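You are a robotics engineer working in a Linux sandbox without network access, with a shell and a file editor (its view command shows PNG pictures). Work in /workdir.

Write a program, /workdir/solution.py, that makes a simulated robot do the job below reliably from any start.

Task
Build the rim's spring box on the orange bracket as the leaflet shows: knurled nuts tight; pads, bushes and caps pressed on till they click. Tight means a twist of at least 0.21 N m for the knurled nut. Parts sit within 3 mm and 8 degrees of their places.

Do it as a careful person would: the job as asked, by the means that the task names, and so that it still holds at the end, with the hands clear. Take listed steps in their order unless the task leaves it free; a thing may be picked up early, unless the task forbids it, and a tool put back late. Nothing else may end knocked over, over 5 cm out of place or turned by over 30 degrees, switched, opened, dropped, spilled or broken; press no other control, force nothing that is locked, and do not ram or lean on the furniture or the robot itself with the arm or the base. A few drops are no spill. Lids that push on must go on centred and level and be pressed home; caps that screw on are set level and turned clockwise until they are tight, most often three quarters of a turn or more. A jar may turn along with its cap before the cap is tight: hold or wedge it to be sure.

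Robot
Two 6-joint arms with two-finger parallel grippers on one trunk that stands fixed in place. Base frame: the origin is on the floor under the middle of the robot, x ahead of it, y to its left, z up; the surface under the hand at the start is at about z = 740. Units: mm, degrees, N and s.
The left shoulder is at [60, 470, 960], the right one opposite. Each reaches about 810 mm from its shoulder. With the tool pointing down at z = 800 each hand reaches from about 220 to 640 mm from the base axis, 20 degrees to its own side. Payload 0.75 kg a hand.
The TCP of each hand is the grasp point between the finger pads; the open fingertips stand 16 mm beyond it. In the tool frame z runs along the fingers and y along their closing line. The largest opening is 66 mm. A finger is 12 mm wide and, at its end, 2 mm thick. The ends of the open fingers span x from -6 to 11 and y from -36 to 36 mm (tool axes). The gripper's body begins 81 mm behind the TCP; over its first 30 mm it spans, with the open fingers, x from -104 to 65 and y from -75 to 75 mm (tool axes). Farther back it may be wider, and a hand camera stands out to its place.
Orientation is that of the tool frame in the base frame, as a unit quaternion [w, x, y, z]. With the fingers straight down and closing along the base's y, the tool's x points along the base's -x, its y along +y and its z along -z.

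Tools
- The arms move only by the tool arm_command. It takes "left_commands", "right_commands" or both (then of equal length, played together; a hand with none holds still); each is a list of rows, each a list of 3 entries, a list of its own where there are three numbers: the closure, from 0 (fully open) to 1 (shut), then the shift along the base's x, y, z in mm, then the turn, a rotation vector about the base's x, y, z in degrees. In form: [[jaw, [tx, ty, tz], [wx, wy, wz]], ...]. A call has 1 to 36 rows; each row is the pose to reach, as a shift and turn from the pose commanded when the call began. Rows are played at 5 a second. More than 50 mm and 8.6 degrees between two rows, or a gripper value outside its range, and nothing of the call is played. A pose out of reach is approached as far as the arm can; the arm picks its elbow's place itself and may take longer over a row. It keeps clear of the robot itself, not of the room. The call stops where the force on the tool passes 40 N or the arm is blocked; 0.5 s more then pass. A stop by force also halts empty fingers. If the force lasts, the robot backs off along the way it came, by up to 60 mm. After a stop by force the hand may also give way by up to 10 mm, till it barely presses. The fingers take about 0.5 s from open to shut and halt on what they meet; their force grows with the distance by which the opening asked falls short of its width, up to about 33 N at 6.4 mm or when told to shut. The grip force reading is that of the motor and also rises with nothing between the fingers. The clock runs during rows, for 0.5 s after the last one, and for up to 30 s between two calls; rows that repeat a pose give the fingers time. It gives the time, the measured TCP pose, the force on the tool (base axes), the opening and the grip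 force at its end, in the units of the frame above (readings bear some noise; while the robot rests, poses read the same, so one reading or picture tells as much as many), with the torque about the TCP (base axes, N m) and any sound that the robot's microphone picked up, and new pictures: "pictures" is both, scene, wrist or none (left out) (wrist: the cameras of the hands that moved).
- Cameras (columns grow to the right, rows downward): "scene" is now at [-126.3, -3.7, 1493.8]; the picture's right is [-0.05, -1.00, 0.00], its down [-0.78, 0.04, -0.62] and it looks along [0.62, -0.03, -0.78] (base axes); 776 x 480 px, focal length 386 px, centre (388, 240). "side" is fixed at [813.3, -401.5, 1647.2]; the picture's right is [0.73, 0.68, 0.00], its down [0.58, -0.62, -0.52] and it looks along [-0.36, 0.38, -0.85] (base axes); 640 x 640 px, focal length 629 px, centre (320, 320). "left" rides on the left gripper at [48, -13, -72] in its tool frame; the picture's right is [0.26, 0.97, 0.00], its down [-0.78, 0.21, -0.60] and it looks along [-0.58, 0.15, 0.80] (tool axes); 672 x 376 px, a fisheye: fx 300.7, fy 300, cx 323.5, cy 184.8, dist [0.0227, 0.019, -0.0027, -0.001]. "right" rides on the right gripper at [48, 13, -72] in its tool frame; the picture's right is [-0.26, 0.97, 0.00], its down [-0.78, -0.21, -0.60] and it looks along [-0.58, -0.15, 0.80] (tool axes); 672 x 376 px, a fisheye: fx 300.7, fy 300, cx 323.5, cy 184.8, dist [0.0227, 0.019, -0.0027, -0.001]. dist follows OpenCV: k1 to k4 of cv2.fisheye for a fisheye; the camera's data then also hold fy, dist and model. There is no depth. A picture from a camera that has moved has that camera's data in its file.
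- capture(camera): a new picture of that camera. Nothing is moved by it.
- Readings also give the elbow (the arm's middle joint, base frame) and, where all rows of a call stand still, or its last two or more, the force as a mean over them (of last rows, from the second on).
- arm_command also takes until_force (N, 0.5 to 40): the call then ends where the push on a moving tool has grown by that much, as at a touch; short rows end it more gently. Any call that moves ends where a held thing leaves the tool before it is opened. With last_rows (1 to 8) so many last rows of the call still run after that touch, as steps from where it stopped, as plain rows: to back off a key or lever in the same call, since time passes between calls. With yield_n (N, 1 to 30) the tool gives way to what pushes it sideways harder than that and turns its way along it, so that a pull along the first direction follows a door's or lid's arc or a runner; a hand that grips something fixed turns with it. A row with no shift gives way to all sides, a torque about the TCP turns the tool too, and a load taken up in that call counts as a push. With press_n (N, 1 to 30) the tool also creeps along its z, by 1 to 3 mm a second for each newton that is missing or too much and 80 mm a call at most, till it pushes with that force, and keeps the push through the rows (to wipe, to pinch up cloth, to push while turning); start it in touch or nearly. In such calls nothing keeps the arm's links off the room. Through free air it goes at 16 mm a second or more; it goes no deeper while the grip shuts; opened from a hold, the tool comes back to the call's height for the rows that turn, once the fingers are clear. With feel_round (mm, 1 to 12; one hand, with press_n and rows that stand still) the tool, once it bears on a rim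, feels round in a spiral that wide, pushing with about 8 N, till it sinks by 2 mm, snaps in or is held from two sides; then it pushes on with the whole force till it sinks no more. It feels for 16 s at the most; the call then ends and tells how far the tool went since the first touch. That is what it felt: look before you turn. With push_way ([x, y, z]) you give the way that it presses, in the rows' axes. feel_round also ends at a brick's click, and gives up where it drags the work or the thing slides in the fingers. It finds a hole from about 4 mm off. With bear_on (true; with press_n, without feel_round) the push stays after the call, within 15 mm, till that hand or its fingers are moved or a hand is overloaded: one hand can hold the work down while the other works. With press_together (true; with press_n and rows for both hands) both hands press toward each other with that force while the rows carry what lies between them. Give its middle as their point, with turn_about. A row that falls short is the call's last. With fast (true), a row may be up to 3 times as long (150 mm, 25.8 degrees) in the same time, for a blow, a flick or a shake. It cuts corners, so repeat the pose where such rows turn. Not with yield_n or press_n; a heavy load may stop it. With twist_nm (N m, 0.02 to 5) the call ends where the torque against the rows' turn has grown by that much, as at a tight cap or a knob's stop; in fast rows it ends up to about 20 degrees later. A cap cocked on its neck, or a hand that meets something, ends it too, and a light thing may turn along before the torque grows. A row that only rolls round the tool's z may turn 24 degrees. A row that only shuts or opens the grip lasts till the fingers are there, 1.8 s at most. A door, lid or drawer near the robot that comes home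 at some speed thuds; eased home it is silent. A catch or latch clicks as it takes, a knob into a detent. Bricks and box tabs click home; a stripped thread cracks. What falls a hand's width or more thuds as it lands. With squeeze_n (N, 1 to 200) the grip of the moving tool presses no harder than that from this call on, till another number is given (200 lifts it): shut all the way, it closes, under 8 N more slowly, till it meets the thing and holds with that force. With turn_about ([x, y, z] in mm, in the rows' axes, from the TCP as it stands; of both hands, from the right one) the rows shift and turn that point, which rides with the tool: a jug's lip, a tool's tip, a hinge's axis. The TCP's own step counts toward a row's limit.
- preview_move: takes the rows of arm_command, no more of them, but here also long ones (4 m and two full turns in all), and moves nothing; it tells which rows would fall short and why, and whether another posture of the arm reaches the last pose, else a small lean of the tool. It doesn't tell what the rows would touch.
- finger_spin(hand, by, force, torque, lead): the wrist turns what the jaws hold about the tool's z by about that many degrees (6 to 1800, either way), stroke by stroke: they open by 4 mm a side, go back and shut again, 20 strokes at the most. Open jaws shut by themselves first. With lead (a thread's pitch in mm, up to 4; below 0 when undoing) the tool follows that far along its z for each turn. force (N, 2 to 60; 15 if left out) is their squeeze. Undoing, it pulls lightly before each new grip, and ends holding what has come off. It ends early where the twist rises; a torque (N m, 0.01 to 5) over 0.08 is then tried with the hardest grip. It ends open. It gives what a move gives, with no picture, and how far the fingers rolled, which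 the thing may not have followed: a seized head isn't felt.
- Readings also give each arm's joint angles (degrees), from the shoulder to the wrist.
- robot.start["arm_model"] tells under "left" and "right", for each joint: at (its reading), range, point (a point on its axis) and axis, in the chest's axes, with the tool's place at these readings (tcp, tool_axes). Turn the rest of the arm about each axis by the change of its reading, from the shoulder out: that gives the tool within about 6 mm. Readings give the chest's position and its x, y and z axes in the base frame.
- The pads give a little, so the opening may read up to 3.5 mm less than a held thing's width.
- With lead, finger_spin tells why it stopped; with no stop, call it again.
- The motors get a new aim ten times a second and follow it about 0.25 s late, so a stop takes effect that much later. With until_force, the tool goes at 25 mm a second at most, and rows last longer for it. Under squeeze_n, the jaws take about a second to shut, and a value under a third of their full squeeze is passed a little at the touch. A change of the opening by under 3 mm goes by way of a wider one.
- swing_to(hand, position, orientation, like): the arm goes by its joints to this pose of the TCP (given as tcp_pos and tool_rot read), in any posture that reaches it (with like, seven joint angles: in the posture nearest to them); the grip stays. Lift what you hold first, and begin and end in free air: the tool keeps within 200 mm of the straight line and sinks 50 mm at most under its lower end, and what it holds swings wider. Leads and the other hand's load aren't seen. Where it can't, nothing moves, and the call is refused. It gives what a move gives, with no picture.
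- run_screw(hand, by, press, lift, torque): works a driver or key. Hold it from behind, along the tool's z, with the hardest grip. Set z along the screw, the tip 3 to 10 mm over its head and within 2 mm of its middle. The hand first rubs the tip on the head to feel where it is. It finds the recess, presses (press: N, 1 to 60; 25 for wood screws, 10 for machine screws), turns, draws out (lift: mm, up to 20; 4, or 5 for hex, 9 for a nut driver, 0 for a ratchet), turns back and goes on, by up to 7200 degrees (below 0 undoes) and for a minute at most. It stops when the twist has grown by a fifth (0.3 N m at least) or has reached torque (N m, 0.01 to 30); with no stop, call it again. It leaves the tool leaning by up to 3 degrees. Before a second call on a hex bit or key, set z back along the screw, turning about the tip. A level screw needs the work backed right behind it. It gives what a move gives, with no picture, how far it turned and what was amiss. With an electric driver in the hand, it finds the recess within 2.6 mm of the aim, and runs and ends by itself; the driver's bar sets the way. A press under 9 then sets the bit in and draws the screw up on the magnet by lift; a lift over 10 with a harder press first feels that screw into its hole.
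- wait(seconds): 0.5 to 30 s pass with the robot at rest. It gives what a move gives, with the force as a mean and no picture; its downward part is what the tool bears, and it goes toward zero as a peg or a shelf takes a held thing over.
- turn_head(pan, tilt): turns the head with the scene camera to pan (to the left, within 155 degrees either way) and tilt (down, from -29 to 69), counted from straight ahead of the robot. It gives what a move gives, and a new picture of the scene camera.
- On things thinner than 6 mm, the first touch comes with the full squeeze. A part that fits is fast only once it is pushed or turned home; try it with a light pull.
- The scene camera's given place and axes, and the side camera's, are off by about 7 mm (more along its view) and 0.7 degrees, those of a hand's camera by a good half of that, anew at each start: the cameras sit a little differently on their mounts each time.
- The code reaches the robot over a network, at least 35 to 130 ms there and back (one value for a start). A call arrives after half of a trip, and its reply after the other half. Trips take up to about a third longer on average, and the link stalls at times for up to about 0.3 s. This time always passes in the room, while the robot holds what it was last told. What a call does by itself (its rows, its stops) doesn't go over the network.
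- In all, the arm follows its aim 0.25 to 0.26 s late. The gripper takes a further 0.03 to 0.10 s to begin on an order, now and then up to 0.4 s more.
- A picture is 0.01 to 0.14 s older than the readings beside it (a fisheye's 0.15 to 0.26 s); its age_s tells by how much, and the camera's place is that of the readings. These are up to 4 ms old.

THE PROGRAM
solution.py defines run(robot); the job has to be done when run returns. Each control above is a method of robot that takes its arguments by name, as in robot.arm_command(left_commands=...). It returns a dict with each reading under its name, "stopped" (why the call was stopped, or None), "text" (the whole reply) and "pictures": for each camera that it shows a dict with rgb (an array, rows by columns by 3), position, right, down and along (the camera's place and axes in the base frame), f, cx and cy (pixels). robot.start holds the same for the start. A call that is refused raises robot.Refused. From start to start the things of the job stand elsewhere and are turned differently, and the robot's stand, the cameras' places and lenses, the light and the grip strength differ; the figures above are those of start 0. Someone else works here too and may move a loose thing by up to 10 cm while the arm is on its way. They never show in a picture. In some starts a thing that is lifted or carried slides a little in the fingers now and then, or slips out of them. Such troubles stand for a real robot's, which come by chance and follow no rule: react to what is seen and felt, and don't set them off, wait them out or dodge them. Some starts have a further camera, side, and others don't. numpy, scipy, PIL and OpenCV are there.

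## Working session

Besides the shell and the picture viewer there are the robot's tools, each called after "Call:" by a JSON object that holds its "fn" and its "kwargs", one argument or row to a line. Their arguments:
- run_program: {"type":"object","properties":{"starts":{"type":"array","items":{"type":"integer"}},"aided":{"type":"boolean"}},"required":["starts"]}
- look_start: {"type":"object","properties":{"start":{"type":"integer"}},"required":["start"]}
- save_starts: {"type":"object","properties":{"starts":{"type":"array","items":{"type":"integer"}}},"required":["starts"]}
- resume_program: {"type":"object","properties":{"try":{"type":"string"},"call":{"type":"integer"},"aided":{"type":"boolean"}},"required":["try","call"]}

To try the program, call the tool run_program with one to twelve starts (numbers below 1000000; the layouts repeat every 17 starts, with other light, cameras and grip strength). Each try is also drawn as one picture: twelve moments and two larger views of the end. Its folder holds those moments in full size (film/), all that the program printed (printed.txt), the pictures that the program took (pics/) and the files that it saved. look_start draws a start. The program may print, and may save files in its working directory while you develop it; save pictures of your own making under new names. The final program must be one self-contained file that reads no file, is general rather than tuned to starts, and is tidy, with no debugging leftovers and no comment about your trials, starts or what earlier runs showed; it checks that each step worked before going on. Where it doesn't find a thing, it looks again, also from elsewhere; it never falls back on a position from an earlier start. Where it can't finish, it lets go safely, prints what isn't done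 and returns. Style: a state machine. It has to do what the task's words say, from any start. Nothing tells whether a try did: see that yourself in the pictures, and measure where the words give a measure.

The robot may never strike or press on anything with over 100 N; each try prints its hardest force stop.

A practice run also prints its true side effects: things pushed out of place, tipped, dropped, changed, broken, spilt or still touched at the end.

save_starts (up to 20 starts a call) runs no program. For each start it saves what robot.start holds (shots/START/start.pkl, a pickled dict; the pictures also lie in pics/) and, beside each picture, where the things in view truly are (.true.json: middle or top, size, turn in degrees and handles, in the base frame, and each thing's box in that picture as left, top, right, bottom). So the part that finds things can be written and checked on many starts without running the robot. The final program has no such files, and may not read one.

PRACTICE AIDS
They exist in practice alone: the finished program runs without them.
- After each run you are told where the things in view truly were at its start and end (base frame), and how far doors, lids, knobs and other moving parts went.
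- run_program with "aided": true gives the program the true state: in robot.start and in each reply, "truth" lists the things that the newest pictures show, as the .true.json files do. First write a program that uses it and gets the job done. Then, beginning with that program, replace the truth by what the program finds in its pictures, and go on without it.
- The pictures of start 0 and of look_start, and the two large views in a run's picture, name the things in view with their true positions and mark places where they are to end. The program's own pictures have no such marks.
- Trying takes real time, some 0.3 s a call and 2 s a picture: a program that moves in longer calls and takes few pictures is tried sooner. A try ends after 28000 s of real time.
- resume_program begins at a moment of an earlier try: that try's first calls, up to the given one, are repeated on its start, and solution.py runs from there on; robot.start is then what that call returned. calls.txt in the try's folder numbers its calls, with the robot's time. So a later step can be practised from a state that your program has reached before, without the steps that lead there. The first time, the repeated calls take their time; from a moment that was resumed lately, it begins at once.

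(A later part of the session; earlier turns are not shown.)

```bash
cd /workdir; cat src/d_arm.py; cat src/head.txt
```

```text
from c_kit import *  #dev

# ----------------------------------------------------------------------------
# Arms
# ----------------------------------------------------------------------------

FULL_STRETCH = 596.0
EASY_STRETCH = 585.0
CARRY_Z = TABLE_Z + STUD_TOP + 28
PARKING = {'left': (350.0, 350.0, 1000.0), 'right': (400.0, -350.0, 1000.0)}
# For each joint: by how many degrees its command must lead before it moves, by how many it
# may go in a row, and how soft it is beside the others.
DEAD_BAND = np.array([0.08, 0.95, 0.5, 0.2, 0.25, 0.1])
STRIDE = np.array([5.0, 5.0, 7.0, 9.0, 9.0, 9.0])
SOFTNESS = np.array([1.0, 1.0, 1.0, 3.0, 3.0, 3.0])
SHOULDER = np.array([0.0, 1.0, 0.0, 0.0, 0.0, 0.0])
WRIST = np.array([0.0, 0.0, 0.0, 1.0, 1.0, 1.0])
ROLL = np.array([0.0, 0.0, 0.0, 0.0, 0.0, 1.0])


class Trouble(Exception):
    """A step did not work out."""


class Link:
    """The robot, its latest readings, and whether it has heard a part click on and not pop off again."""

    def __init__(self, robot):
        self.robot = robot
        self.latest = robot.start
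        self.clicked = False
        LINK[0] = self; self.calls = 0  #dev

    def call(self, control, **arguments):
        self.calls += 1  #dev
        if self.latest['time'] > 2800: raise SystemExit('dev cap')  #dev
        try:
            reply = getattr(self.robot, control)(**arguments)
        except self.robot.Refused as refusal:
            raise Trouble(f'{control} was refused: {refusal}') from None
        if reply.get('truth'): TRUTH[0] = reply['truth']  #dev
        if 'time' in reply:
            self.latest = reply
        if said(reply).strip() and control != 'capture': log('SAID', said(reply))  #dev
        for sound in re.findall('snap|click|pop', str(reply.get('heard'))):
            self.clicked = sound != 'pop'
        return reply


class Chain:
    """An arm's six joints, from the model that the robot gives."""

    def __init__(self, model, chest):
        self.used = np.linalg.norm(model['axis'], axis=1) > 0.5
        self.zero = np.array(model['at'])[self.used]
        self.points = np.array(model['point'])[self.used] + chest
        self.axes = unit(model['axis'])[self.used]
        axes = Rotation.from_matrix(np.transpose(model['tool_axes']))
        self.tool = frame(np.add(model['tcp'], chest), axes.as_matrix())

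    def forward(self, angles, point=(0, 0, 0)):
        """The tool's pose, and how one of its points shifts and turns for a degree of each joint."""
        turns = Rotation.from_rotvec(self.axes * (angles - self.zero)[:, None], degrees=True).as_matrix()
        T, pivots, axes = np.eye(4), [], []
        for pivot, axis, R in zip(self.points, self.axes, turns):
            pivots.append(carry(T, pivot))
            axes.append(T[:3, :3] @ axis)
            T = T @ frame(pivot - R @ pivot, R)
        T = T @ self.tool
        return T, np.c_[np.radians(np.cross(axes, carry(T, point) - pivots)), axes].T

    def pose(self, angles):
        return self.forward(angles)[0]

    def solve(self, goal, angles):
        """Joint angles, near those given, that put the tool at goal."""
        for _ in range(30):
            T, slopes = self.forward(angles)
            step = np.linalg.solve(slopes.T @ slopes + 0.01 * np.eye(6), slopes.T @ offset_of(goal, T))
            angles = angles + step * min(1, 15 / max(np.abs(step).max(), 1e-9))
            if np.abs(step).max() < 0.003:
                break
        return np.r_[angles[:5], wrap(angles[5])]


class Arm:
    """One arm, steered joint by joint in the frame of its own readings.

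    Each joint's command leads its goal by the joint's dead band, in the way that it is to go,
    and by its sag, which is learnt from the moves through free air.
    """

    def __init__(self, link, side):
        self.link, self.side = link, side
        self.chain = Chain(link.latest['arm_model'][side], link.latest['chest position'])
        self.opening = FULL_OPENING
        self.load = None
        self.start_afresh()

    def start_afresh(self):
        """Take the measured pose for the commanded one, as the robot does after a stop."""
        self.command, self.sag = self.angles, np.zeros(6)

    def reading(self, name):
        return self.link.latest[f'{self.side}_{name}']

    @property
    def pose(self):
        w, x, y, z = self.reading('tool_rot')
        return frame(self.reading('tcp_pos'), Rotation.from_quat([x, y, z, w]).as_matrix())

    @property
    def angles(self):
        return self.chain.solve(self.pose, np.array(self.reading('joint angles'))[self.chain.used])

    @property
    def gap(self):
        return self.reading('finger_gap')

    @property
    def jaw(self):
        return float(np.clip(1 - self.opening / FULL_OPENING, 0, 1))

    @property
    def parked(self):
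        return length(self.pose[:3, 3] - PARKING[self.side]) < 30

    @property
    def holding(self):
        return self.load is not None and self.gap > max(self.load.kind.width - 4, 2)

    def within_reach(self, T, reach=FULL_STRETCH):
        """T, drawn in toward the shoulder if the arm is too short for it."""
        wrist = T[:3, 3] - HAND_LENGTH * T[:3, 2] - SHOULDERS[self.side]
        excess = length(wrist[:2]) - np.sqrt(max(reach ** 2 - wrist[2] ** 2, 0))
        return shifted(T, -max(excess, 0) * unit(wrist * [1, 1, 0]))

    def over(self, T):
        """An easy pose above T, in which the hand and its load pass over everything on the table."""
        tilt = rotvec(Rotation.align_vectors([-UP], [T[:3, 2]])[0].as_matrix())
        R = rot(*(unit(tilt) * max(length(tilt) - 28, 0))) @ T[:3, :3]
        points = [TIP, *(carry(self.load.pose, corners_of(self.load.kind.solids)) if self.load else [])]
        height = max(T[2, 3], CARRY_Z - (points @ R[2]).min())
        return self.within_reach(frame((*T[:2, 3], height), R), EASY_STRETCH - 5)

    def play(self, commands, **options):
        """Send a row for each set of joint commands, and more where they lie far apart."""
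        rows, last = [], self.command
        for command in commands:
            step = offset_of(self.chain.pose(command), self.chain.pose(last))
            count = int(max(length(step[:3]) / 46, length(step[3:]) / 8.2, *np.abs(command - last) / STRIDE)) + 1
            rows += list(np.linspace(last, command, count + 1)[1:])
            last = command
        while rows:
            count = 36 if np.ptp([row[5] for row in rows]) < 120 else 20
            batch, rows, start = rows[:count], rows[count:], self.chain.pose(self.command)
            steps = [offset_of(self.chain.pose(row), start).tolist() for row in batch]
            sent = {f'{self.side}_commands': [[self.jaw, step[:3], step[3:]] for step in steps]}
            reply = self.link.call('arm_command', **sent, **options)
            log('      play', len(batch), 'cmd', batch[-1], 'q', self.angles, 'sag', self.sag, round(stretch(self.side, self.pose)), self.reading('force'))  #dev
            self.command = batch[-1]
            if reply['stopped']:
                self.start_afresh()
                raise Trouble(f'the {self.side} arm was {reply["stopped"]}')
            if 'out of reach' in reply['text'] and np.abs(self.angles + self.sag - self.command).max() > 2.5:
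                self.start_afresh()
                raise Trouble(f'the {self.side} arm does not reach')

    def drive(self, path, learn):
        """Lead the joints through a list of angles; learn is the share of the miss put down to sag."""
        start = last = self.angles
        lead, commands, moved = self.command - start, [], np.zeros(6, bool)
        for angles in path:
            moving = np.abs(angles - last) > 0.004
            lead = np.where(moving, self.sag + DEAD_BAND * np.sign(angles - last), lead)
            commands.append(angles + lead)
            last, moved = angles, moved | moving
        taken_up = self.command + 0.85 * (commands[0] - path[0] + start - self.command)
        self.play([taken_up, taken_up + 0.3 * (commands[0] - taken_up), *commands, commands[-1]])
        if length(self.reading('force')) < 19:
            self.sag = np.clip(self.sag + learn * moved * np.clip(last - self.angles, -3, 3), -12, 12)

    def move(self, *stops, pace=36.0, learn=1.0):
        """Go along straight lines through some poses, by at most pace mm a row."""
        last, path = self.pose, [self.angles]
        for stop in stops:
            step = offset_of(stop, last)
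            count = int(max(length(step[:3]) / pace, length(step[3:]) / 7)) + 1
            for k in range(count):
                path.append(self.chain.solve(self.within_reach(between(last, stop, (k + 1) / count)), path[-1]))
            last = stop
        self.drive(path[1:], learn)

    def travel(self, goal):
        """Go up, over everything on the table, and come down on a pose."""
        first, last = self.over(self.pose), self.over(goal)
        halfway = self.chain.pose((self.angles + self.chain.solve(last, self.angles)) / 2)
        self.move(shifted(self.pose, (first - self.pose)[2, 3] / 2 * UP), first,
                  frame((first[:3, 3] + last[:3, 3]) / 2, halfway[:3, :3]),
                  last, shifted(goal, (last - goal)[2, 3] / 2 * UP), goal)

    def rise(self, height=40.0):
        self.move(shifted(self.pose, height * UP), pace=10)

    def park(self):
        if not self.parked:
            self.travel(frame(PARKING[self.side], pointing(0)))

    def trim(self, goal, point, way):
        """Correct the miss of a point of the tool across a way, with the wrist alone.

        The wrist swings back and comes again, since a small step would not break it loose.
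        """
        angles = self.angles
        miss = np.r_[carry(goal, point) - carry(self.pose, point), offset_of(goal, self.pose)[3:]]
        weights = block_diag(np.eye(3) - np.outer(way, way), 0.4 * np.eye(3))
        slopes = self.chain.forward(angles, point)[1] * WRIST
        target = angles + np.linalg.lstsq(weights @ slopes, weights @ miss, rcond=None)[0]
        command = target + self.sag + DEAD_BAND * WRIST
        self.play([command - 1.2 * WRIST, command, command])
        self.sag = self.sag + 0.5 * WRIST * (target - self.angles)

    def settle(self, goal, within, short, point=TIP, way=UP):
        """Bring a point of the tool to its goal, within so many mm across a way and short along it."""
        for attempt in range(9):
            miss = carry(self.pose, point) - carry(goal, point)
            across, along = length(np.cross(miss, way)), abs(miss @ way)
            tilt = length(offset_of(goal, self.pose)[3:])
            log('    settle', miss, round(across, 1), round(miss @ way, 1), 'tilt', round(tilt, 1))  #dev
            ease = 1 + 0.07 * attempt
            if miss @ way > short + 2 and self.reading('force') @ way > 11:
                raise Trouble(f'the {self.side} hand has come down on something')
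            if across > 6 or along > short * ease or tilt > 2.2 * ease:
                self.move(*[shifted(goal, 12 * way)] * bool(miss @ way < 10), goal, pace=5, learn=0.7)
            elif across > within * ease:
                self.trim(goal, point, way)
            else:
                return

    def arc(self, point):
        """The way that a point of the tool rises when the shoulder alone moves."""
        slope = self.chain.forward(self.angles, point)[1][:3] @ SHOULDER
        return unit(slope) * np.sign(slope[2])

    def dip(self, depth, point):
        """Lower a point of the tool by the shoulder alone, the surest way to go a few mm."""
        angles = self.angles
        change = -depth * SHOULDER / (self.chain.forward(angles, point)[1][2] @ SHOULDER)
        rest = angles + self.sag + DEAD_BAND * np.sign(change)
        self.play([rest + change * share for share in (-0.2, 0.33, 0.67, 1, 1)])

    def push(self, way, amount, point=TIP):
        """Push harder along a way, by so many mm of the arm's give; gives the force that way."""
        slopes = way @ self.chain.forward(self.angles, point)[1][:3]
        change = amount * SOFTNESS * slopes / (SOFTNESS * slopes @ slopes)
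        self.play([self.command + change * share for share in (0.33, 0.67, 1, 1)])
        return -way @ self.reading('force')

    def feel_round(self, way, force):
        """Push along a way and feel round in a spiral till the load sinks into its seat."""
        rows = {f'{self.side}_commands': [[1.0, [0, 0, 0], [0, 0, 0]]] * 3}
        self.link.call('arm_command', **rows, press_n=force, feel_round=4.5, push_way=way.tolist())
        self.start_afresh()

    def roll(self, angle, pace=21.0, **options):
        """Turn the last joint alone to an angle, by pace degrees a row; gives why it stopped, if it did."""
        while abs(angle - self.command[5]) > 0.01:
            turn = float(np.clip(angle - self.command[5], -min(160, 30 * pace), min(160, 30 * pace)))
            axis = self.chain.forward(self.command)[1][3:] @ ROLL
            shares = [*np.linspace(0, 1, int(abs(turn) / pace) + 2)[1:], 1]
            rows = [[self.jaw, [0, 0, 0], (axis * turn * share).tolist()] for share in shares]
            stopped = self.link.call('arm_command', **{f'{self.side}_commands': rows}, **options)['stopped']
            log('      roll', round(turn), 'q', self.angles, self.reading('torque'), self.reading('force'), self.gap)  #dev
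            if stopped:
                self.start_afresh()
                return stopped
            self.command = self.command + turn * ROLL
        return None

    def true_up(self):
        """Learn the true axis of the commanded pose, so that a roll leaves the other joints at rest.

        The wrist's joints show how the tool sways in a half turn through free air.
        """
        self.travel(self.within_reach(frame(self.pose[:3, 3] * [1, 1, 0] + (CARRY_Z + 30) * UP, pointing(0)), 500))
        back = self.command[5]
        for end in (90, -90, 90):
            self.roll(-end)
            angles, first = self.angles, self.chain.pose(self.command)
            self.roll(end)
            sway, second = (self.angles - angles)[3:5], self.chain.pose(self.command)
            slopes = np.linalg.inv(self.chain.forward(self.command)[1])[3:5, 3:] @ (second - first)[:3, :2]
            tilt = np.linalg.solve(slopes, sway)
            command = self.chain.solve(second @ frame(R=rot(*tilt)), self.command)
            self.sag, self.command = self.sag + command - self.command, command
            log('true up', sway, tilt.round(2).tolist(), self.sag)  #dev
            if length(sway) < 0.4:
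                break
        self.roll(back)

    def relax(self, share=1.0):
        """Stay where the arm is, and give up some share of what it pushes with."""
        self.play(list(np.linspace(self.command, self.command + share * (self.angles + self.sag - self.command), 4)[1:]))

    def jaws(self, opening, rows=3, **options):
        self.opening = opening
        self.play([self.command] * rows, **options)


class Hand(Arm):
    """An arm with its camera, what it holds, and what it knows of where things are."""

    def __init__(self, link, side):
        super().__init__(link, side)
        data = link.latest['pictures'][side]
        self.gains = grey_gains(data['rgb'])
        self.told_mount = inv(Picture(data, self.gains).told) @ self.pose
        self.mount = self.told_mount
        self.skew = np.eye(3)
        self.offset = np.zeros(3)
        self.bearings = {}

    def photograph(self):
        return Picture(self.link.call('capture', camera=self.side)['pictures'][self.side], self.gains)

    def fingers_in_view(self):
        return placed(fingers(self.gap), self.mount)

    def in_view(self):
        """The fingers and what they hold, in the camera's frame."""
        held = placed(self.load.kind.solids, self.mount @ self.load.pose) if self.load else []
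        return self.fingers_in_view() + held

    def calibrate(self):
        """Find how the camera really sits, from the outline of the open fingers against the table."""
        for roll in (0, 40, -80):
            if roll:
                self.roll(self.command[5] + roll)
            if self.find_fingers(self.photograph()):
                return

    def find_fingers(self, picture):
        shape = fingers(FULL_OPENING)
        moves = [frame((x, y, z)) for x in range(-12, 13, 2) for y in range(-10, 11, 2) for z in range(-14, 15, 2)]
        guess, _ = best_guess(picture, shape[:2], self.told_mount, moves, placed(shape[2:], self.told_mount))
        fit = Fit(picture, shape[:2], guess, (5, 5, 5, 0.35, 0.35, 0.35), placed(shape[2:], guess),
                  reaches=(8, 6, 4, 3), step=1.0)
        self.mount = fit.pose
        log(self.side, 'mount', untwist(inv(self.told_mount) @ fit.pose), round(fit.share, 2), keep('cal', picture, [(shape, fit.pose)]))  #dev
        return fit.share > 0.75


class Bearing:
    """How one hand's readings relate to a site: where it stands, and how the tool is skewed there."""

    def __init__(self, place, skew):
        self.place, self.skew, self.first = place, skew, None

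    @property
    def known(self):
        return self.first is not None

    def local(self, read):
        return inv(self.place) @ frame(read[:3, 3], self.skew @ read[:3, :3])

    def read(self, local):
        T = self.place @ local
        T[..., :3, :3] = self.skew.T @ T[..., :3, :3]
        return T

    def learn(self, read, local):
        """Take in that the tool is at local while it reads as read."""
        whole = local[:3, :3] @ read[:3, :3].T
        turn = heading(self.skew) - heading(whole)
        trusted = not self.known and abs(wrap(heading(self.place) + heading(whole))) < 11
        level = rot(z=heading(self.place) if trusted else turn)
        self.skew = level @ whole
        self.place = frame(read[:3, 3] - level @ local[:3, 3], level)
        self.first = self.first if self.known else self.place
"""Builds the rim's spring box on the orange bracket, in the leaflet's order.

The head finds the bracket, the rocker, the trays and the rack. The bracket is slid to where both
hands reach it. Each part is then found, taken, lined up and fitted under the eye of the hand's
camera, by fitting the kit's shapes to the edges in the picture, and is checked before the next one.
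A part that is moved or slips is searched for and taken again. Assembly is the state machine.
"""
```

```bash
cd /workdir; cat src/e_world.py src/f_plans.py
```

```text
from d_arm import *  #dev

# ----------------------------------------------------------------------------
# Where things are
# ----------------------------------------------------------------------------

class Part:
    """A small part: the site that it lies on or is fitted to, and its pose there."""

    def __init__(self, name, site, pose):
        self.name, self.kind, self.site, self.pose = name, KINDS[name], site, pose
        self.fitted = self.strayed = False


def top_view(picture, paint, height, cell):
    """Likeness to a paint on a level grid over the table, from -0.5 to 0.5 and 0 where unseen; and the grid."""
    xs, ys = np.arange(252, 860, cell), np.arange(-540, 541, cell)
    grid = np.stack(np.meshgrid(xs, ys, [TABLE_Z + height], indexing='ij'), -1)[:, :, 0]
    pixels = picture.project(carry(inv(picture.told), grid))
    return (sample(picture.likeness(paint), pixels) - 0.5) * np.float32(picture.shows(pixels)), grid


def find_slab(picture, slab, taken):
    """Best place for a site's base plate in the head's picture, away from the plates already taken."""
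    cell, border = 4, 14
    low, high = slab.corners.min(0), slab.corners.max(0)
    view, grid = top_view(picture, slab.paint, high[2], cell)
    for other in taken:
        flat = carry(inv(other.pose), grid) * [1, 1, 0] + UP
        view[other.distance(flat) < 8] = -0.5
    span = np.arange(-42, 43) * cell
    patch = np.stack(np.meshgrid(span, span, [1.0], indexing='ij'), -1)[:, :, 0]
    best = (-np.inf, None)
    for angle in range(-60, 61, 3):
        local = patch @ rot(z=angle)
        outside = np.maximum(low - local, local - high)[..., :2].max(-1)
        inner, ring = outside < 0, (outside > 2) & (outside < border)
        score = cv2.filter2D(view, -1, np.float32(inner / inner.sum() - ring / ring.sum()),
                             borderType=cv2.BORDER_CONSTANT)
        peak = np.unravel_index(np.argmax(score), score.shape)
        if score[peak] > best[0]:
            best = (score[peak], frame((*grid[peak][:2], TABLE_Z), rot(z=angle)))
    return best


class World:
    """The sites (bracket, rocker, trays, rack) as the head sees them, and the parts on them."""

    def __init__(self, link):
        self.link = link
        self.gains = grey_gains(link.latest['pictures']['scene']['rgb'])
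        self.places = {'table': frame(TABLE_Z * UP)}
        self.parts = [Part(name, kind.tray, slot) for name, kind in KINDS.items() for slot in kind.slots]

    def solids(self, site, without=None):
        solids = list(SITE_SHAPES[site])
        for part in self.parts:
            if part.site == site and part is not without:
                solids += placed(part.kind.solids, part.pose)
        return solids

    def part(self, name):
        """The next part of some name that is to be fitted, or else the last one that was."""
        return min((part for part in self.parts if part.name == name), key=lambda part: part.fitted)

    def seen_from(self, site, other):
        return inv(self.places[site]) @ self.places[other]

    def on_table(self, site, pose, part):
        """The middle of a part that has some pose at a site, in the table's frame."""
        return carry(self.seen_from('table', site) @ pose, part.kind.height / 2 * UP)

    def scene(self, views, without=None):
        """All known solids, in a frame in which views gives each site's pose."""
        solids = [solid for site, view in views.items() for solid in placed(self.solids(site, without), view)]
        return solids + placed(ROOM, views['table'] @ inv(self.places['table']))

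    def around(self, site, without=None):
        """All known solids in one site's frame."""
        return self.scene({other: self.seen_from(site, other) for other in self.places}, without)

    def head_picture(self, pan, tilt):
        self.link.call('turn_head', pan=pan, tilt=tilt)
        return Picture(self.link.call('capture', camera='scene')['pictures']['scene'], self.gains)

    def survey(self, picture):
        """Find the sites in a picture of the head's; gives those that are missing."""
        taken, missing, platform = [], [], placed(ROOM[1:], inv(picture.told) @ frame((20, 0, 0)))
        for site in SITE_SHAPES:
            shape = self.solids(site)
            if not shape or site == 'table':
                continue
            score, place = find_slab(picture, shape[0], taken)
            if score < 0.3:
                missing.append(site)
                continue
            fit = Fit(picture, shape, inv(picture.told) @ place, (6, 6, 0, 0, 0, 4), platform, (4, 3, 2), step=4.0)
            self.places[site] = picture.told @ fit.pose
            taken += placed(shape[:1], self.places[site])
            log('survey', site, self.places[site][:2, 3], round(heading(self.places[site]), 1), round(score, 2), round(fit.share, 2))  #dev
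        keep('survey', picture, [(self.solids(s), inv(picture.told) @ p) for s, p in self.places.items() if self.solids(s)])  #dev
        return missing

    def bearing(self, hand, site):
        if site not in hand.bearings:
            hand.bearings[site] = Bearing(shifted(self.places[site], hand.offset), hand.skew)
        return hand.bearings[site]

    def expect(self, hand, site):
        """A site's pose in the frame of a hand's camera, by the readings."""
        return hand.mount @ inv(self.bearing(hand, site).local(hand.pose))

    def sight(self, hand, site, picture, doubt=3.0):
        """Fit a site to a hand's picture and learn from it; gives the site's pose in the camera's frame.

        doubt is how far (mm) the site may be from where the hand expects it.
        """
        bearing, read = self.bearing(hand, site), hand.pose
        solids = self.solids(site)
        hiders = hand.in_view()
        expected = self.expect(hand, site)
        if site == 'table':
            return expected
        for doubt in sorted({doubt, max(doubt, 8.0), max(doubt, 30.0)}):
            steps = np.linspace(-doubt, doubt, 2 * int(np.ceil(doubt / 2.5)) + 1)
            turns = (0,) if doubt < 10 else (-9, -6, -3, 0, 3, 6, 9)
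            moves = [frame((x, y, 0), rot(z=a)) for a in turns for x in steps for y in steps]
            start = expected if doubt < 5 else best_guess(picture, solids, expected, moves, hiders, step=6.0)[0]
            fit = Fit(picture, solids, expected, doubt * np.array([0.5, 0.5, 0.3, 0.1, 0.1, 0.2]), hiders,
                      reaches=(8, 5, 3, 3) if doubt < 10 else (16, 12, 8, 5, 3, 3), start=start)
            if fit.share > (0.65 if doubt < 5 else 0.5) and fit.count > min(4 * doubt, 50):
                break
        else:
            log('sight failed', site, fit.share, fit.count, keep('lost ' + site, picture, [(solids, fit.pose, hiders)], expected=expected))  #dev
            return None
        log('  sight', site, untwist(inv(expected) @ fit.pose), 'share', round(fit.share, 2), fit.count, keep(site, picture, [(solids, fit.pose, hiders)], read=read, mount=hand.mount, gap=hand.gap))  #dev
        fresh = not bearing.known
        bearing.learn(read, inv(fit.pose) @ hand.mount)
        hand.skew = bearing.skew
        hand.offset = np.where([fresh, fresh, True], (bearing.place - self.places[site])[:3, 3], hand.offset)
        hand.bearings.pop('table', None)
        return fit.pose

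    def floors(self, site):
        """Points all over the faces on which a part can come to rest at a site."""
        faces = [((200, -520), (720, 520, 0))] * (site == 'table')
        faces += [(low, high) for low, high in map(bounds_of, self.solids(site)) if (high - low)[:2].prod() > 8000]
        floors = [np.stack(np.meshgrid(np.arange(low[0], high[0], 5), np.arange(low[1], high[1], 5), high[2]), -1).reshape(-1, 3)
                  for low, high in faces]
        return [points[LABEL.distance(points) > 9] if site == 'bracket' else points for points in floors]

    def leads(self, picture, views, scene, kind, most):
        """Where a picture shows a patch that may be a part of some kind: (score, site, point), best first.

        views holds each site's pose in the camera's frame, and scene all the solids known to be there.
        """
        inner = 0.65 * min(kind.radius, max(kind.height / 2, 0.7 * kind.radius), 6 if kind.height > 100 else 20)
        inner = 0.72 * kind.radius if kind.height < kind.radius / 2 else inner
        outer = min(np.hypot(kind.radius, kind.height / 2), 2 * kind.radius) + 3
        ring = np.array([rot(z=turn)[:2, 0] for turn in range(0, 360, 30)])
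        found = []
        for site, view in views.items():
            for feet in self.floors(site):
                middle = carry(view, feet + min(kind.radius, kind.height / 2) * UP)
                shown = picture.shows(picture.project(middle), 8) & (middle[:, 2] > 0)
                feet, middle = feet[shown], middle[shown]
                if len(feet):
                    distance = np.linalg.norm(middle, axis=1)
                    spokes = ring * (picture.focal[0] / distance)[:, None, None]
                    inside, outside = (picture.project(middle)[:, None] + radius * spokes for radius in (inner, outer))
                    contrast = np.linalg.norm(sample(picture.rgb, inside) - sample(picture.rgb, outside), axis=2)
                    score = np.percentile(contrast / (contrast + 25), 30, axis=1) * sample(picture.likeness(kind.paint), inside).mean(1)
                    best = np.flatnonzero(score > 0.15)
                    free = first_hit(scene, np.zeros(3), unit(middle[best]))[0] > distance[best]
                    free &= clearance(scene, middle[best, None]) > min(kind.height / 2 - 0.5, 4)
                    found += [(score[k], site, feet[k], middle[k]) for k in best[free]]
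        leads = []
        for lead in sorted(found, key=lambda lead: -lead[0]):
            if len(leads) < most and all(length(lead[3] - other[3]) > 25 for other in leads):
                leads.append(lead)
        return [lead[:3] for lead in leads]


def grid(*halves, steps=(1.5, 1.5, 1.5, 3.0, 3.0, 3.0)):
    """Moves that cover so much to each side along and about x, y and z."""
    spans = [np.linspace(-half, half, 2 * int(np.ceil(half / step)) + 1) for half, step in zip(halves, steps)]
    return [twist(v) for v in np.stack(np.meshgrid(*spans), -1).reshape(-1, 6)]


def find_part(picture, solids, pivot, guess, hiders, doubt, slack):
    """Fit a part's solids to a picture; gives its pose in the camera's frame, and the fit.

    pivot is a frame on the part; doubt (how far to search) and slack go by its axes.
    """
    solids = placed(solids, inv(pivot))
    step = 1.0 if len(solids) < 5 else 2.0
    start, _ = best_guess(picture, solids, guess @ pivot, grid(*doubt), hiders, step=1.5 * step, gap=2.5)
    fit = Fit(picture, solids, guess @ pivot, slack, hiders, reaches=(6, 4, 3, 3), step=step, start=start)
    log('  part', untwist(inv(guess @ pivot) @ fit.pose), 'share', round(fit.share, 2), 'cover', round(fit.cover, 2), fit.count, keep('part', picture, [(solids, fit.pose, hiders)], guess=guess, pivot=pivot))  #dev
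    return fit.pose @ inv(pivot), fit


def identify(picture, kind, foot, scene):
    """How a part lies best near a point of a level face (a frame in the camera's); gives a score and its pose."""
    sight_line = np.linspace(0, 1, 30)[:, None] * foot[:3, 3]
    hiders = [solid for solid in scene if clearance([solid], sight_line) < 25 + kind.height / 2]
    long = kind.height > 100
    along = max(kind.height / 2 - kind.radius, 0) + 7.5
    tries = []
    for rest in kind.rests(5 if long else 15):
        lying = abs(rest[2, 2]) < 0.5
        level = frame(R=rot(z=np.degrees(np.arctan2(rest[1, 2], rest[0, 2])) * lying))
        solids = placed(kind.solids, inv(level) @ rest)
        moves = [frame((x, y, 0)) for x in np.linspace(-along, along, 15 if along > 9 else 7) for y in np.linspace(-7.5, 7.5, 7)]
        pose, score = best_guess(picture, solids, foot @ level, moves, hiders, step=2.5, gap=2.0)
        tries.append((score + (not lying), solids, pose, inv(level) @ rest))
    results = []
    for _, solids, pose, rest in sorted(tries, key=lambda one: -one[0])[:8]:
        fit = Fit(picture, solids, pose, (4, 4, 1.5, 0.3, 0.3, 8), hiders, reaches=(5, 4, 3, 3), step=1.0)
        proof = evidence(picture, solids, fit.pose, hiders) / (2 * np.pi * kind.radius + 2 * kind.height)
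        results.append((fit.share * min(fit.cover + 0.4, 1) * min(fit.count / 30, 1) + 0.3 * proof, fit.pose @ rest))
    return max(results, key=lambda result: result[0])
from e_world import *  #dev

# ----------------------------------------------------------------------------
# Planning
# ----------------------------------------------------------------------------

LIFTING_RADIUS = 520.0
BEARABLE_COST = 130.0


def footprint(slab, step=12.0):
    """Points round the edge of a base plate."""
    return np.vstack([a + np.outer(np.linspace(0, 1, 2 + int(length(b - a) / step)), b - a)
                      for a, b, _, _ in slab.edges if a[2] == b[2] > 0])


def plates(world, but):
    """The base plates of all sites but one."""
    return [solid for site, place in world.places.items() if site not in (but, 'table')
            for solid in placed(world.solids(site)[:1], place)]


def free_spot(world, spot):
    """The place (x, y, heading) nearest to a spot at which the bracket keeps off the trays."""
    others, edge = plates(world, 'bracket'), footprint(SITE_SHAPES['bracket'][0]) * [1, 1, 0.5]
    changes = np.array([(x, y, 0) for x in range(-12, 1, 3) for y in range(-9, 10, 3)], float)
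    room = clearance(others, np.array([carry(standing(*(spot + change)), edge) for change in changes]))
    return spot + changes[np.argmin((changes ** 2).sum(1) + 4 * np.maximum(12 - room, 0) ** 2)]


def slide_path(world, goal):
    """Places of the bracket from where it stands to goal (x, y, heading), keeping off the trays."""
    start = world.places['bracket']
    first = np.array([start[0, 3], start[1, 3], heading(start)])
    others = plates(world, 'bracket')
    edge = footprint(SITE_SHAPES['bracket'][0]) * [1, 1, 0.5]
    changes = np.array([(0, y, a) for y in range(-39, 40, 3) for a in range(-21, 22, 3)], float)
    effort = ((changes[:, None] - changes) ** 2).sum(2) * 0.05
    count = max(2, int(abs(goal[0] - first[0]) / 15))
    straight = [first + (np.asarray(goal) - first) * (k + 1) / count for k in range(count)]
    middle = len(changes) // 2
    cost, choices = np.where(np.arange(len(changes)) == middle, 0, np.inf), []
    for spot in straight:
        points = np.array([carry(standing(*(spot + change)), edge) for change in changes])
        total = cost + effort
        choices.append(total.argmin(1))
        cost = total.min(1) + np.maximum(25 - clearance(others, points), 0) ** 2 * 0.1
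    index, path = middle, []
    for spot, choice in zip(straight[::-1], choices[::-1]):
        path.insert(0, standing(*(spot + changes[index])))
        index = choice[index]
    return path


def tow_path(world):
    """Places of the rocker on its way round the trays to where the left arm can lift it."""
    start = world.places['rocker']
    others = plates(world, 'rocker')
    edge = footprint(KINDS['rocker'].solids[0]) * [1, 1, 0.5]
    options = []
    for angle in range(80, 181, 10):
        for count in range(12):
            path = [shifted(start, rot(z=angle)[:, 0] * 30 * k) for k in range(count + 1)]
            inward = (SHOULDERS['left'] - carry(path[-1], FIN)) * [1, 1, 0]
            rest = max(length(inward) - LIFTING_RADIUS, 0)
            path += [shifted(path[-1], unit(inward) * d) for d in np.linspace(0, rest, int(rest / 30) + 2)[1:]]
            room = clearance(others, np.array([carry(place, edge) for place in path[1:]])).min()
            options.append((30 * count + rest + 40 * max(18 - room, 0), path[1:]))
    return min(options, key=lambda option: option[0])[1]


def standing(x, y, turn):
    return frame((x, y, TABLE_Z), rot(z=turn))


def strain(side, reads):
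    """Cost of each of some poses for an arm: infinite out of its range, least upright and in the middle of it."""
    def angle(a, b):
        return np.degrees(np.arccos(np.clip((a * b).sum(-1), -1, 1)))

    along = reads[:, :3, 2]
    wrist = reads[:, :3, 3] - HAND_LENGTH * along - SHOULDERS[side]
    reach = np.linalg.norm(wrist, axis=1)
    droop = (np.arccos(np.minimum(reach / ARM_LENGTH, 1)) - np.arcsin(wrist[:, 2] / reach))[:, None]
    ahead = unit(wrist * [1, 1, 0])
    forearm = np.cos(droop) * ahead - np.sin(droop) * UP
    hinge = unit(np.cross(forearm, along))
    swivel, bend, roll = angle(hinge, np.cross(UP, ahead)), angle(forearm, along), angle(hinge, reads[:, :3, 1])
    tilt = angle(along, -UP)
    cost = (np.maximum(reach - 560, 0) / 10) ** 2 + (np.maximum(28 - bend, 0) / 4) ** 2 + roll * 0.03 + tilt * 0.25
    possible = (reach < FULL_STRETCH - 3) & (reach > 250) & (swivel < 80) & (bend > 12) & (bend < 116) & (roll < 140) & (tilt < 62)
    return np.where(possible, cost, np.inf)


def crowding(things, bounds, body, tools):
    """Cost of each of some tool poses for how near the gripper's body comes to things, which lie within bounds."""
    wanted = 9.0
    points = np.vstack([carry(tool, body) for tool in tools])
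    x, y, z = points.T.copy()
    lows, highs = bounds[:, 0] - wanted, bounds[:, 1] + wanted
    room = np.full(len(tools), wanted)
    for k in np.flatnonzero(((lows < points.max(0)) & (highs > points.min(0))).all(1)):
        near = np.flatnonzero((z < highs[k, 2]) & (x > lows[k, 0]) & (x < highs[k, 0]) & (y > lows[k, 1]) & (y < highs[k, 1]))
        if len(near):
            tool, point = np.divmod(near, len(body))
            underfoot = (bounds[k, 1, 2] < carry(tools[0], TIP)[2] + 1) & (body[point, 2] > TIP[2] - 8)
            np.minimum.at(room, tool, things[k].distance(carry(inv(things[k].pose), points[near])) + wanted * underfoot)
    return (wanted - room) * 3 + np.maximum(2 - room, 0) * 30


def best_approach(world, hand, site, part, seat, hold, rise=0.0):
    """The best turn about its own axis for a part that is to be at seat in some hold; and its cost."""
    bearing = world.bearing(hand, site)
    seats = seat @ part.kind.turns
    costs = np.maximum(strain(hand.side, bearing.read(seats @ hold)),
                       strain(hand.side, bearing.read(frame(10 * UP) @ seats @ frame(rise * UP) @ hold)))
    best = (seat, np.inf)
    if np.isinf(costs).all():
        return best
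    things = [solid for solid in world.around(site, part) if not isinstance(solid, Hole)]
    bounds = np.array([bounds_of(solid) for solid in things])
    body = np.vstack([gripper_points(hand.side, part.kind.width + more) for more in (0, 12)])
    for batch in np.array_split(np.argsort(costs), max(len(costs) // 6, 1)):
        if costs[batch[0]] >= best[1]:
            break
        total = costs[batch] + crowding(things, bounds, body, seats[batch] @ hold)
        best = min(best, (seats[batch[np.argmin(total)]], total.min()), key=lambda option: option[1])
    return best


def choose_hold(world, hand, part, holds, seat=None, rise=0.0):
    """The hold that suits both where a part lies and its seat, the part's pose turned to suit that, and the cost."""
    options = []
    for hold, penalty in holds:
        turned, cost = best_approach(world, hand, part.site, part, part.pose, hold)
        cost += penalty
        if seat is not None and part.kind.is_round and np.isfinite(cost):
            cost += best_approach(world, hand, 'bracket', part, seat, hold, rise)[1]
        options.append((hold, turned, cost))
        if len(options) > 2 and options[-3][2] < min(options[-2][2], cost, 15):
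            break
    return min(options, key=lambda option: option[2])


def berths(world, part):
    """Ways for a part to stand or lie on the table, at places well apart that leave room for the fingers."""
    points = np.array([(x, y, 8.0) for x in range(280, 531, 25) for y in range(-325, 326, 25)])
    things = [solid for solid in world.around('table', part) if solid.paint != 'table']
    room = clearance(things, points[:, None]) - part.kind.height / 2
    spots = []
    for k in np.argsort(0.03 * np.abs(points[:, 1]) - np.minimum(room, 60)):
        if room[k] > 20 and all(length(points[k, :2] - spot[:2, 3]) > 90 for spot in spots):
            spots.append(frame(points[k] * [1, 1, 0]))
    return [spot @ rest for spot in spots[:8] for rest in part.kind.rests(60) if rest[2, 2] > -0.5]


def plan_regrasp(world, hands, part, onward):
    """The first of up to three moves by which a part gets to lie handy, on the table.

    onward gives the cost of going on from a pose there. Gives the hand, its hold, where it is to lay
    the part, and the hold that it ends in: the part may tip by one step as it is set down.
    """
    holds = part.kind.tumbling_holds()
    poses = berths(world, part)

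    def costs(site, pose):
        return [[best_approach(world, hand, site, part, pose, hold)[1] for hold in holds] for hand in hands]

    take = np.array([costs('table', berth) for berth in poses])
    tipped = np.array([np.roll(take, -tip, 2) + 15 * abs(tip) for tip in (-1, 0, 1)])
    leave, rest = tipped.min(0), np.array([onward(berth) for berth in poses])
    for _ in range(2):
        rest = np.minimum(rest, 60 + (take + (leave + rest[:, None, None]).min(0)).min((1, 2)))
    total = costs(part.site, part.pose) + leave + rest[:, None, None]
    berth, hand, hold = best = np.unravel_index(np.argmin(total), total.shape)
    log('regrasp', hands[hand].side, 'hold', 15 * hold, 'tip', np.argmin(tipped[:, berth, hand, hold]) - 1, poses[berth][:3, 3], poses[berth][:3, 2], 'total', total[best], 'rest', rest[berth])  #dev
    if total[best] > 3 * BEARABLE_COST:
        raise Trouble(f'no hand can get at the {part.name}')
    last = (hold + np.argmin(tipped[:, berth, hand, hold]) - 1) % len(holds)
    return hands[hand], holds[hold], poses[berth], holds[last]
```

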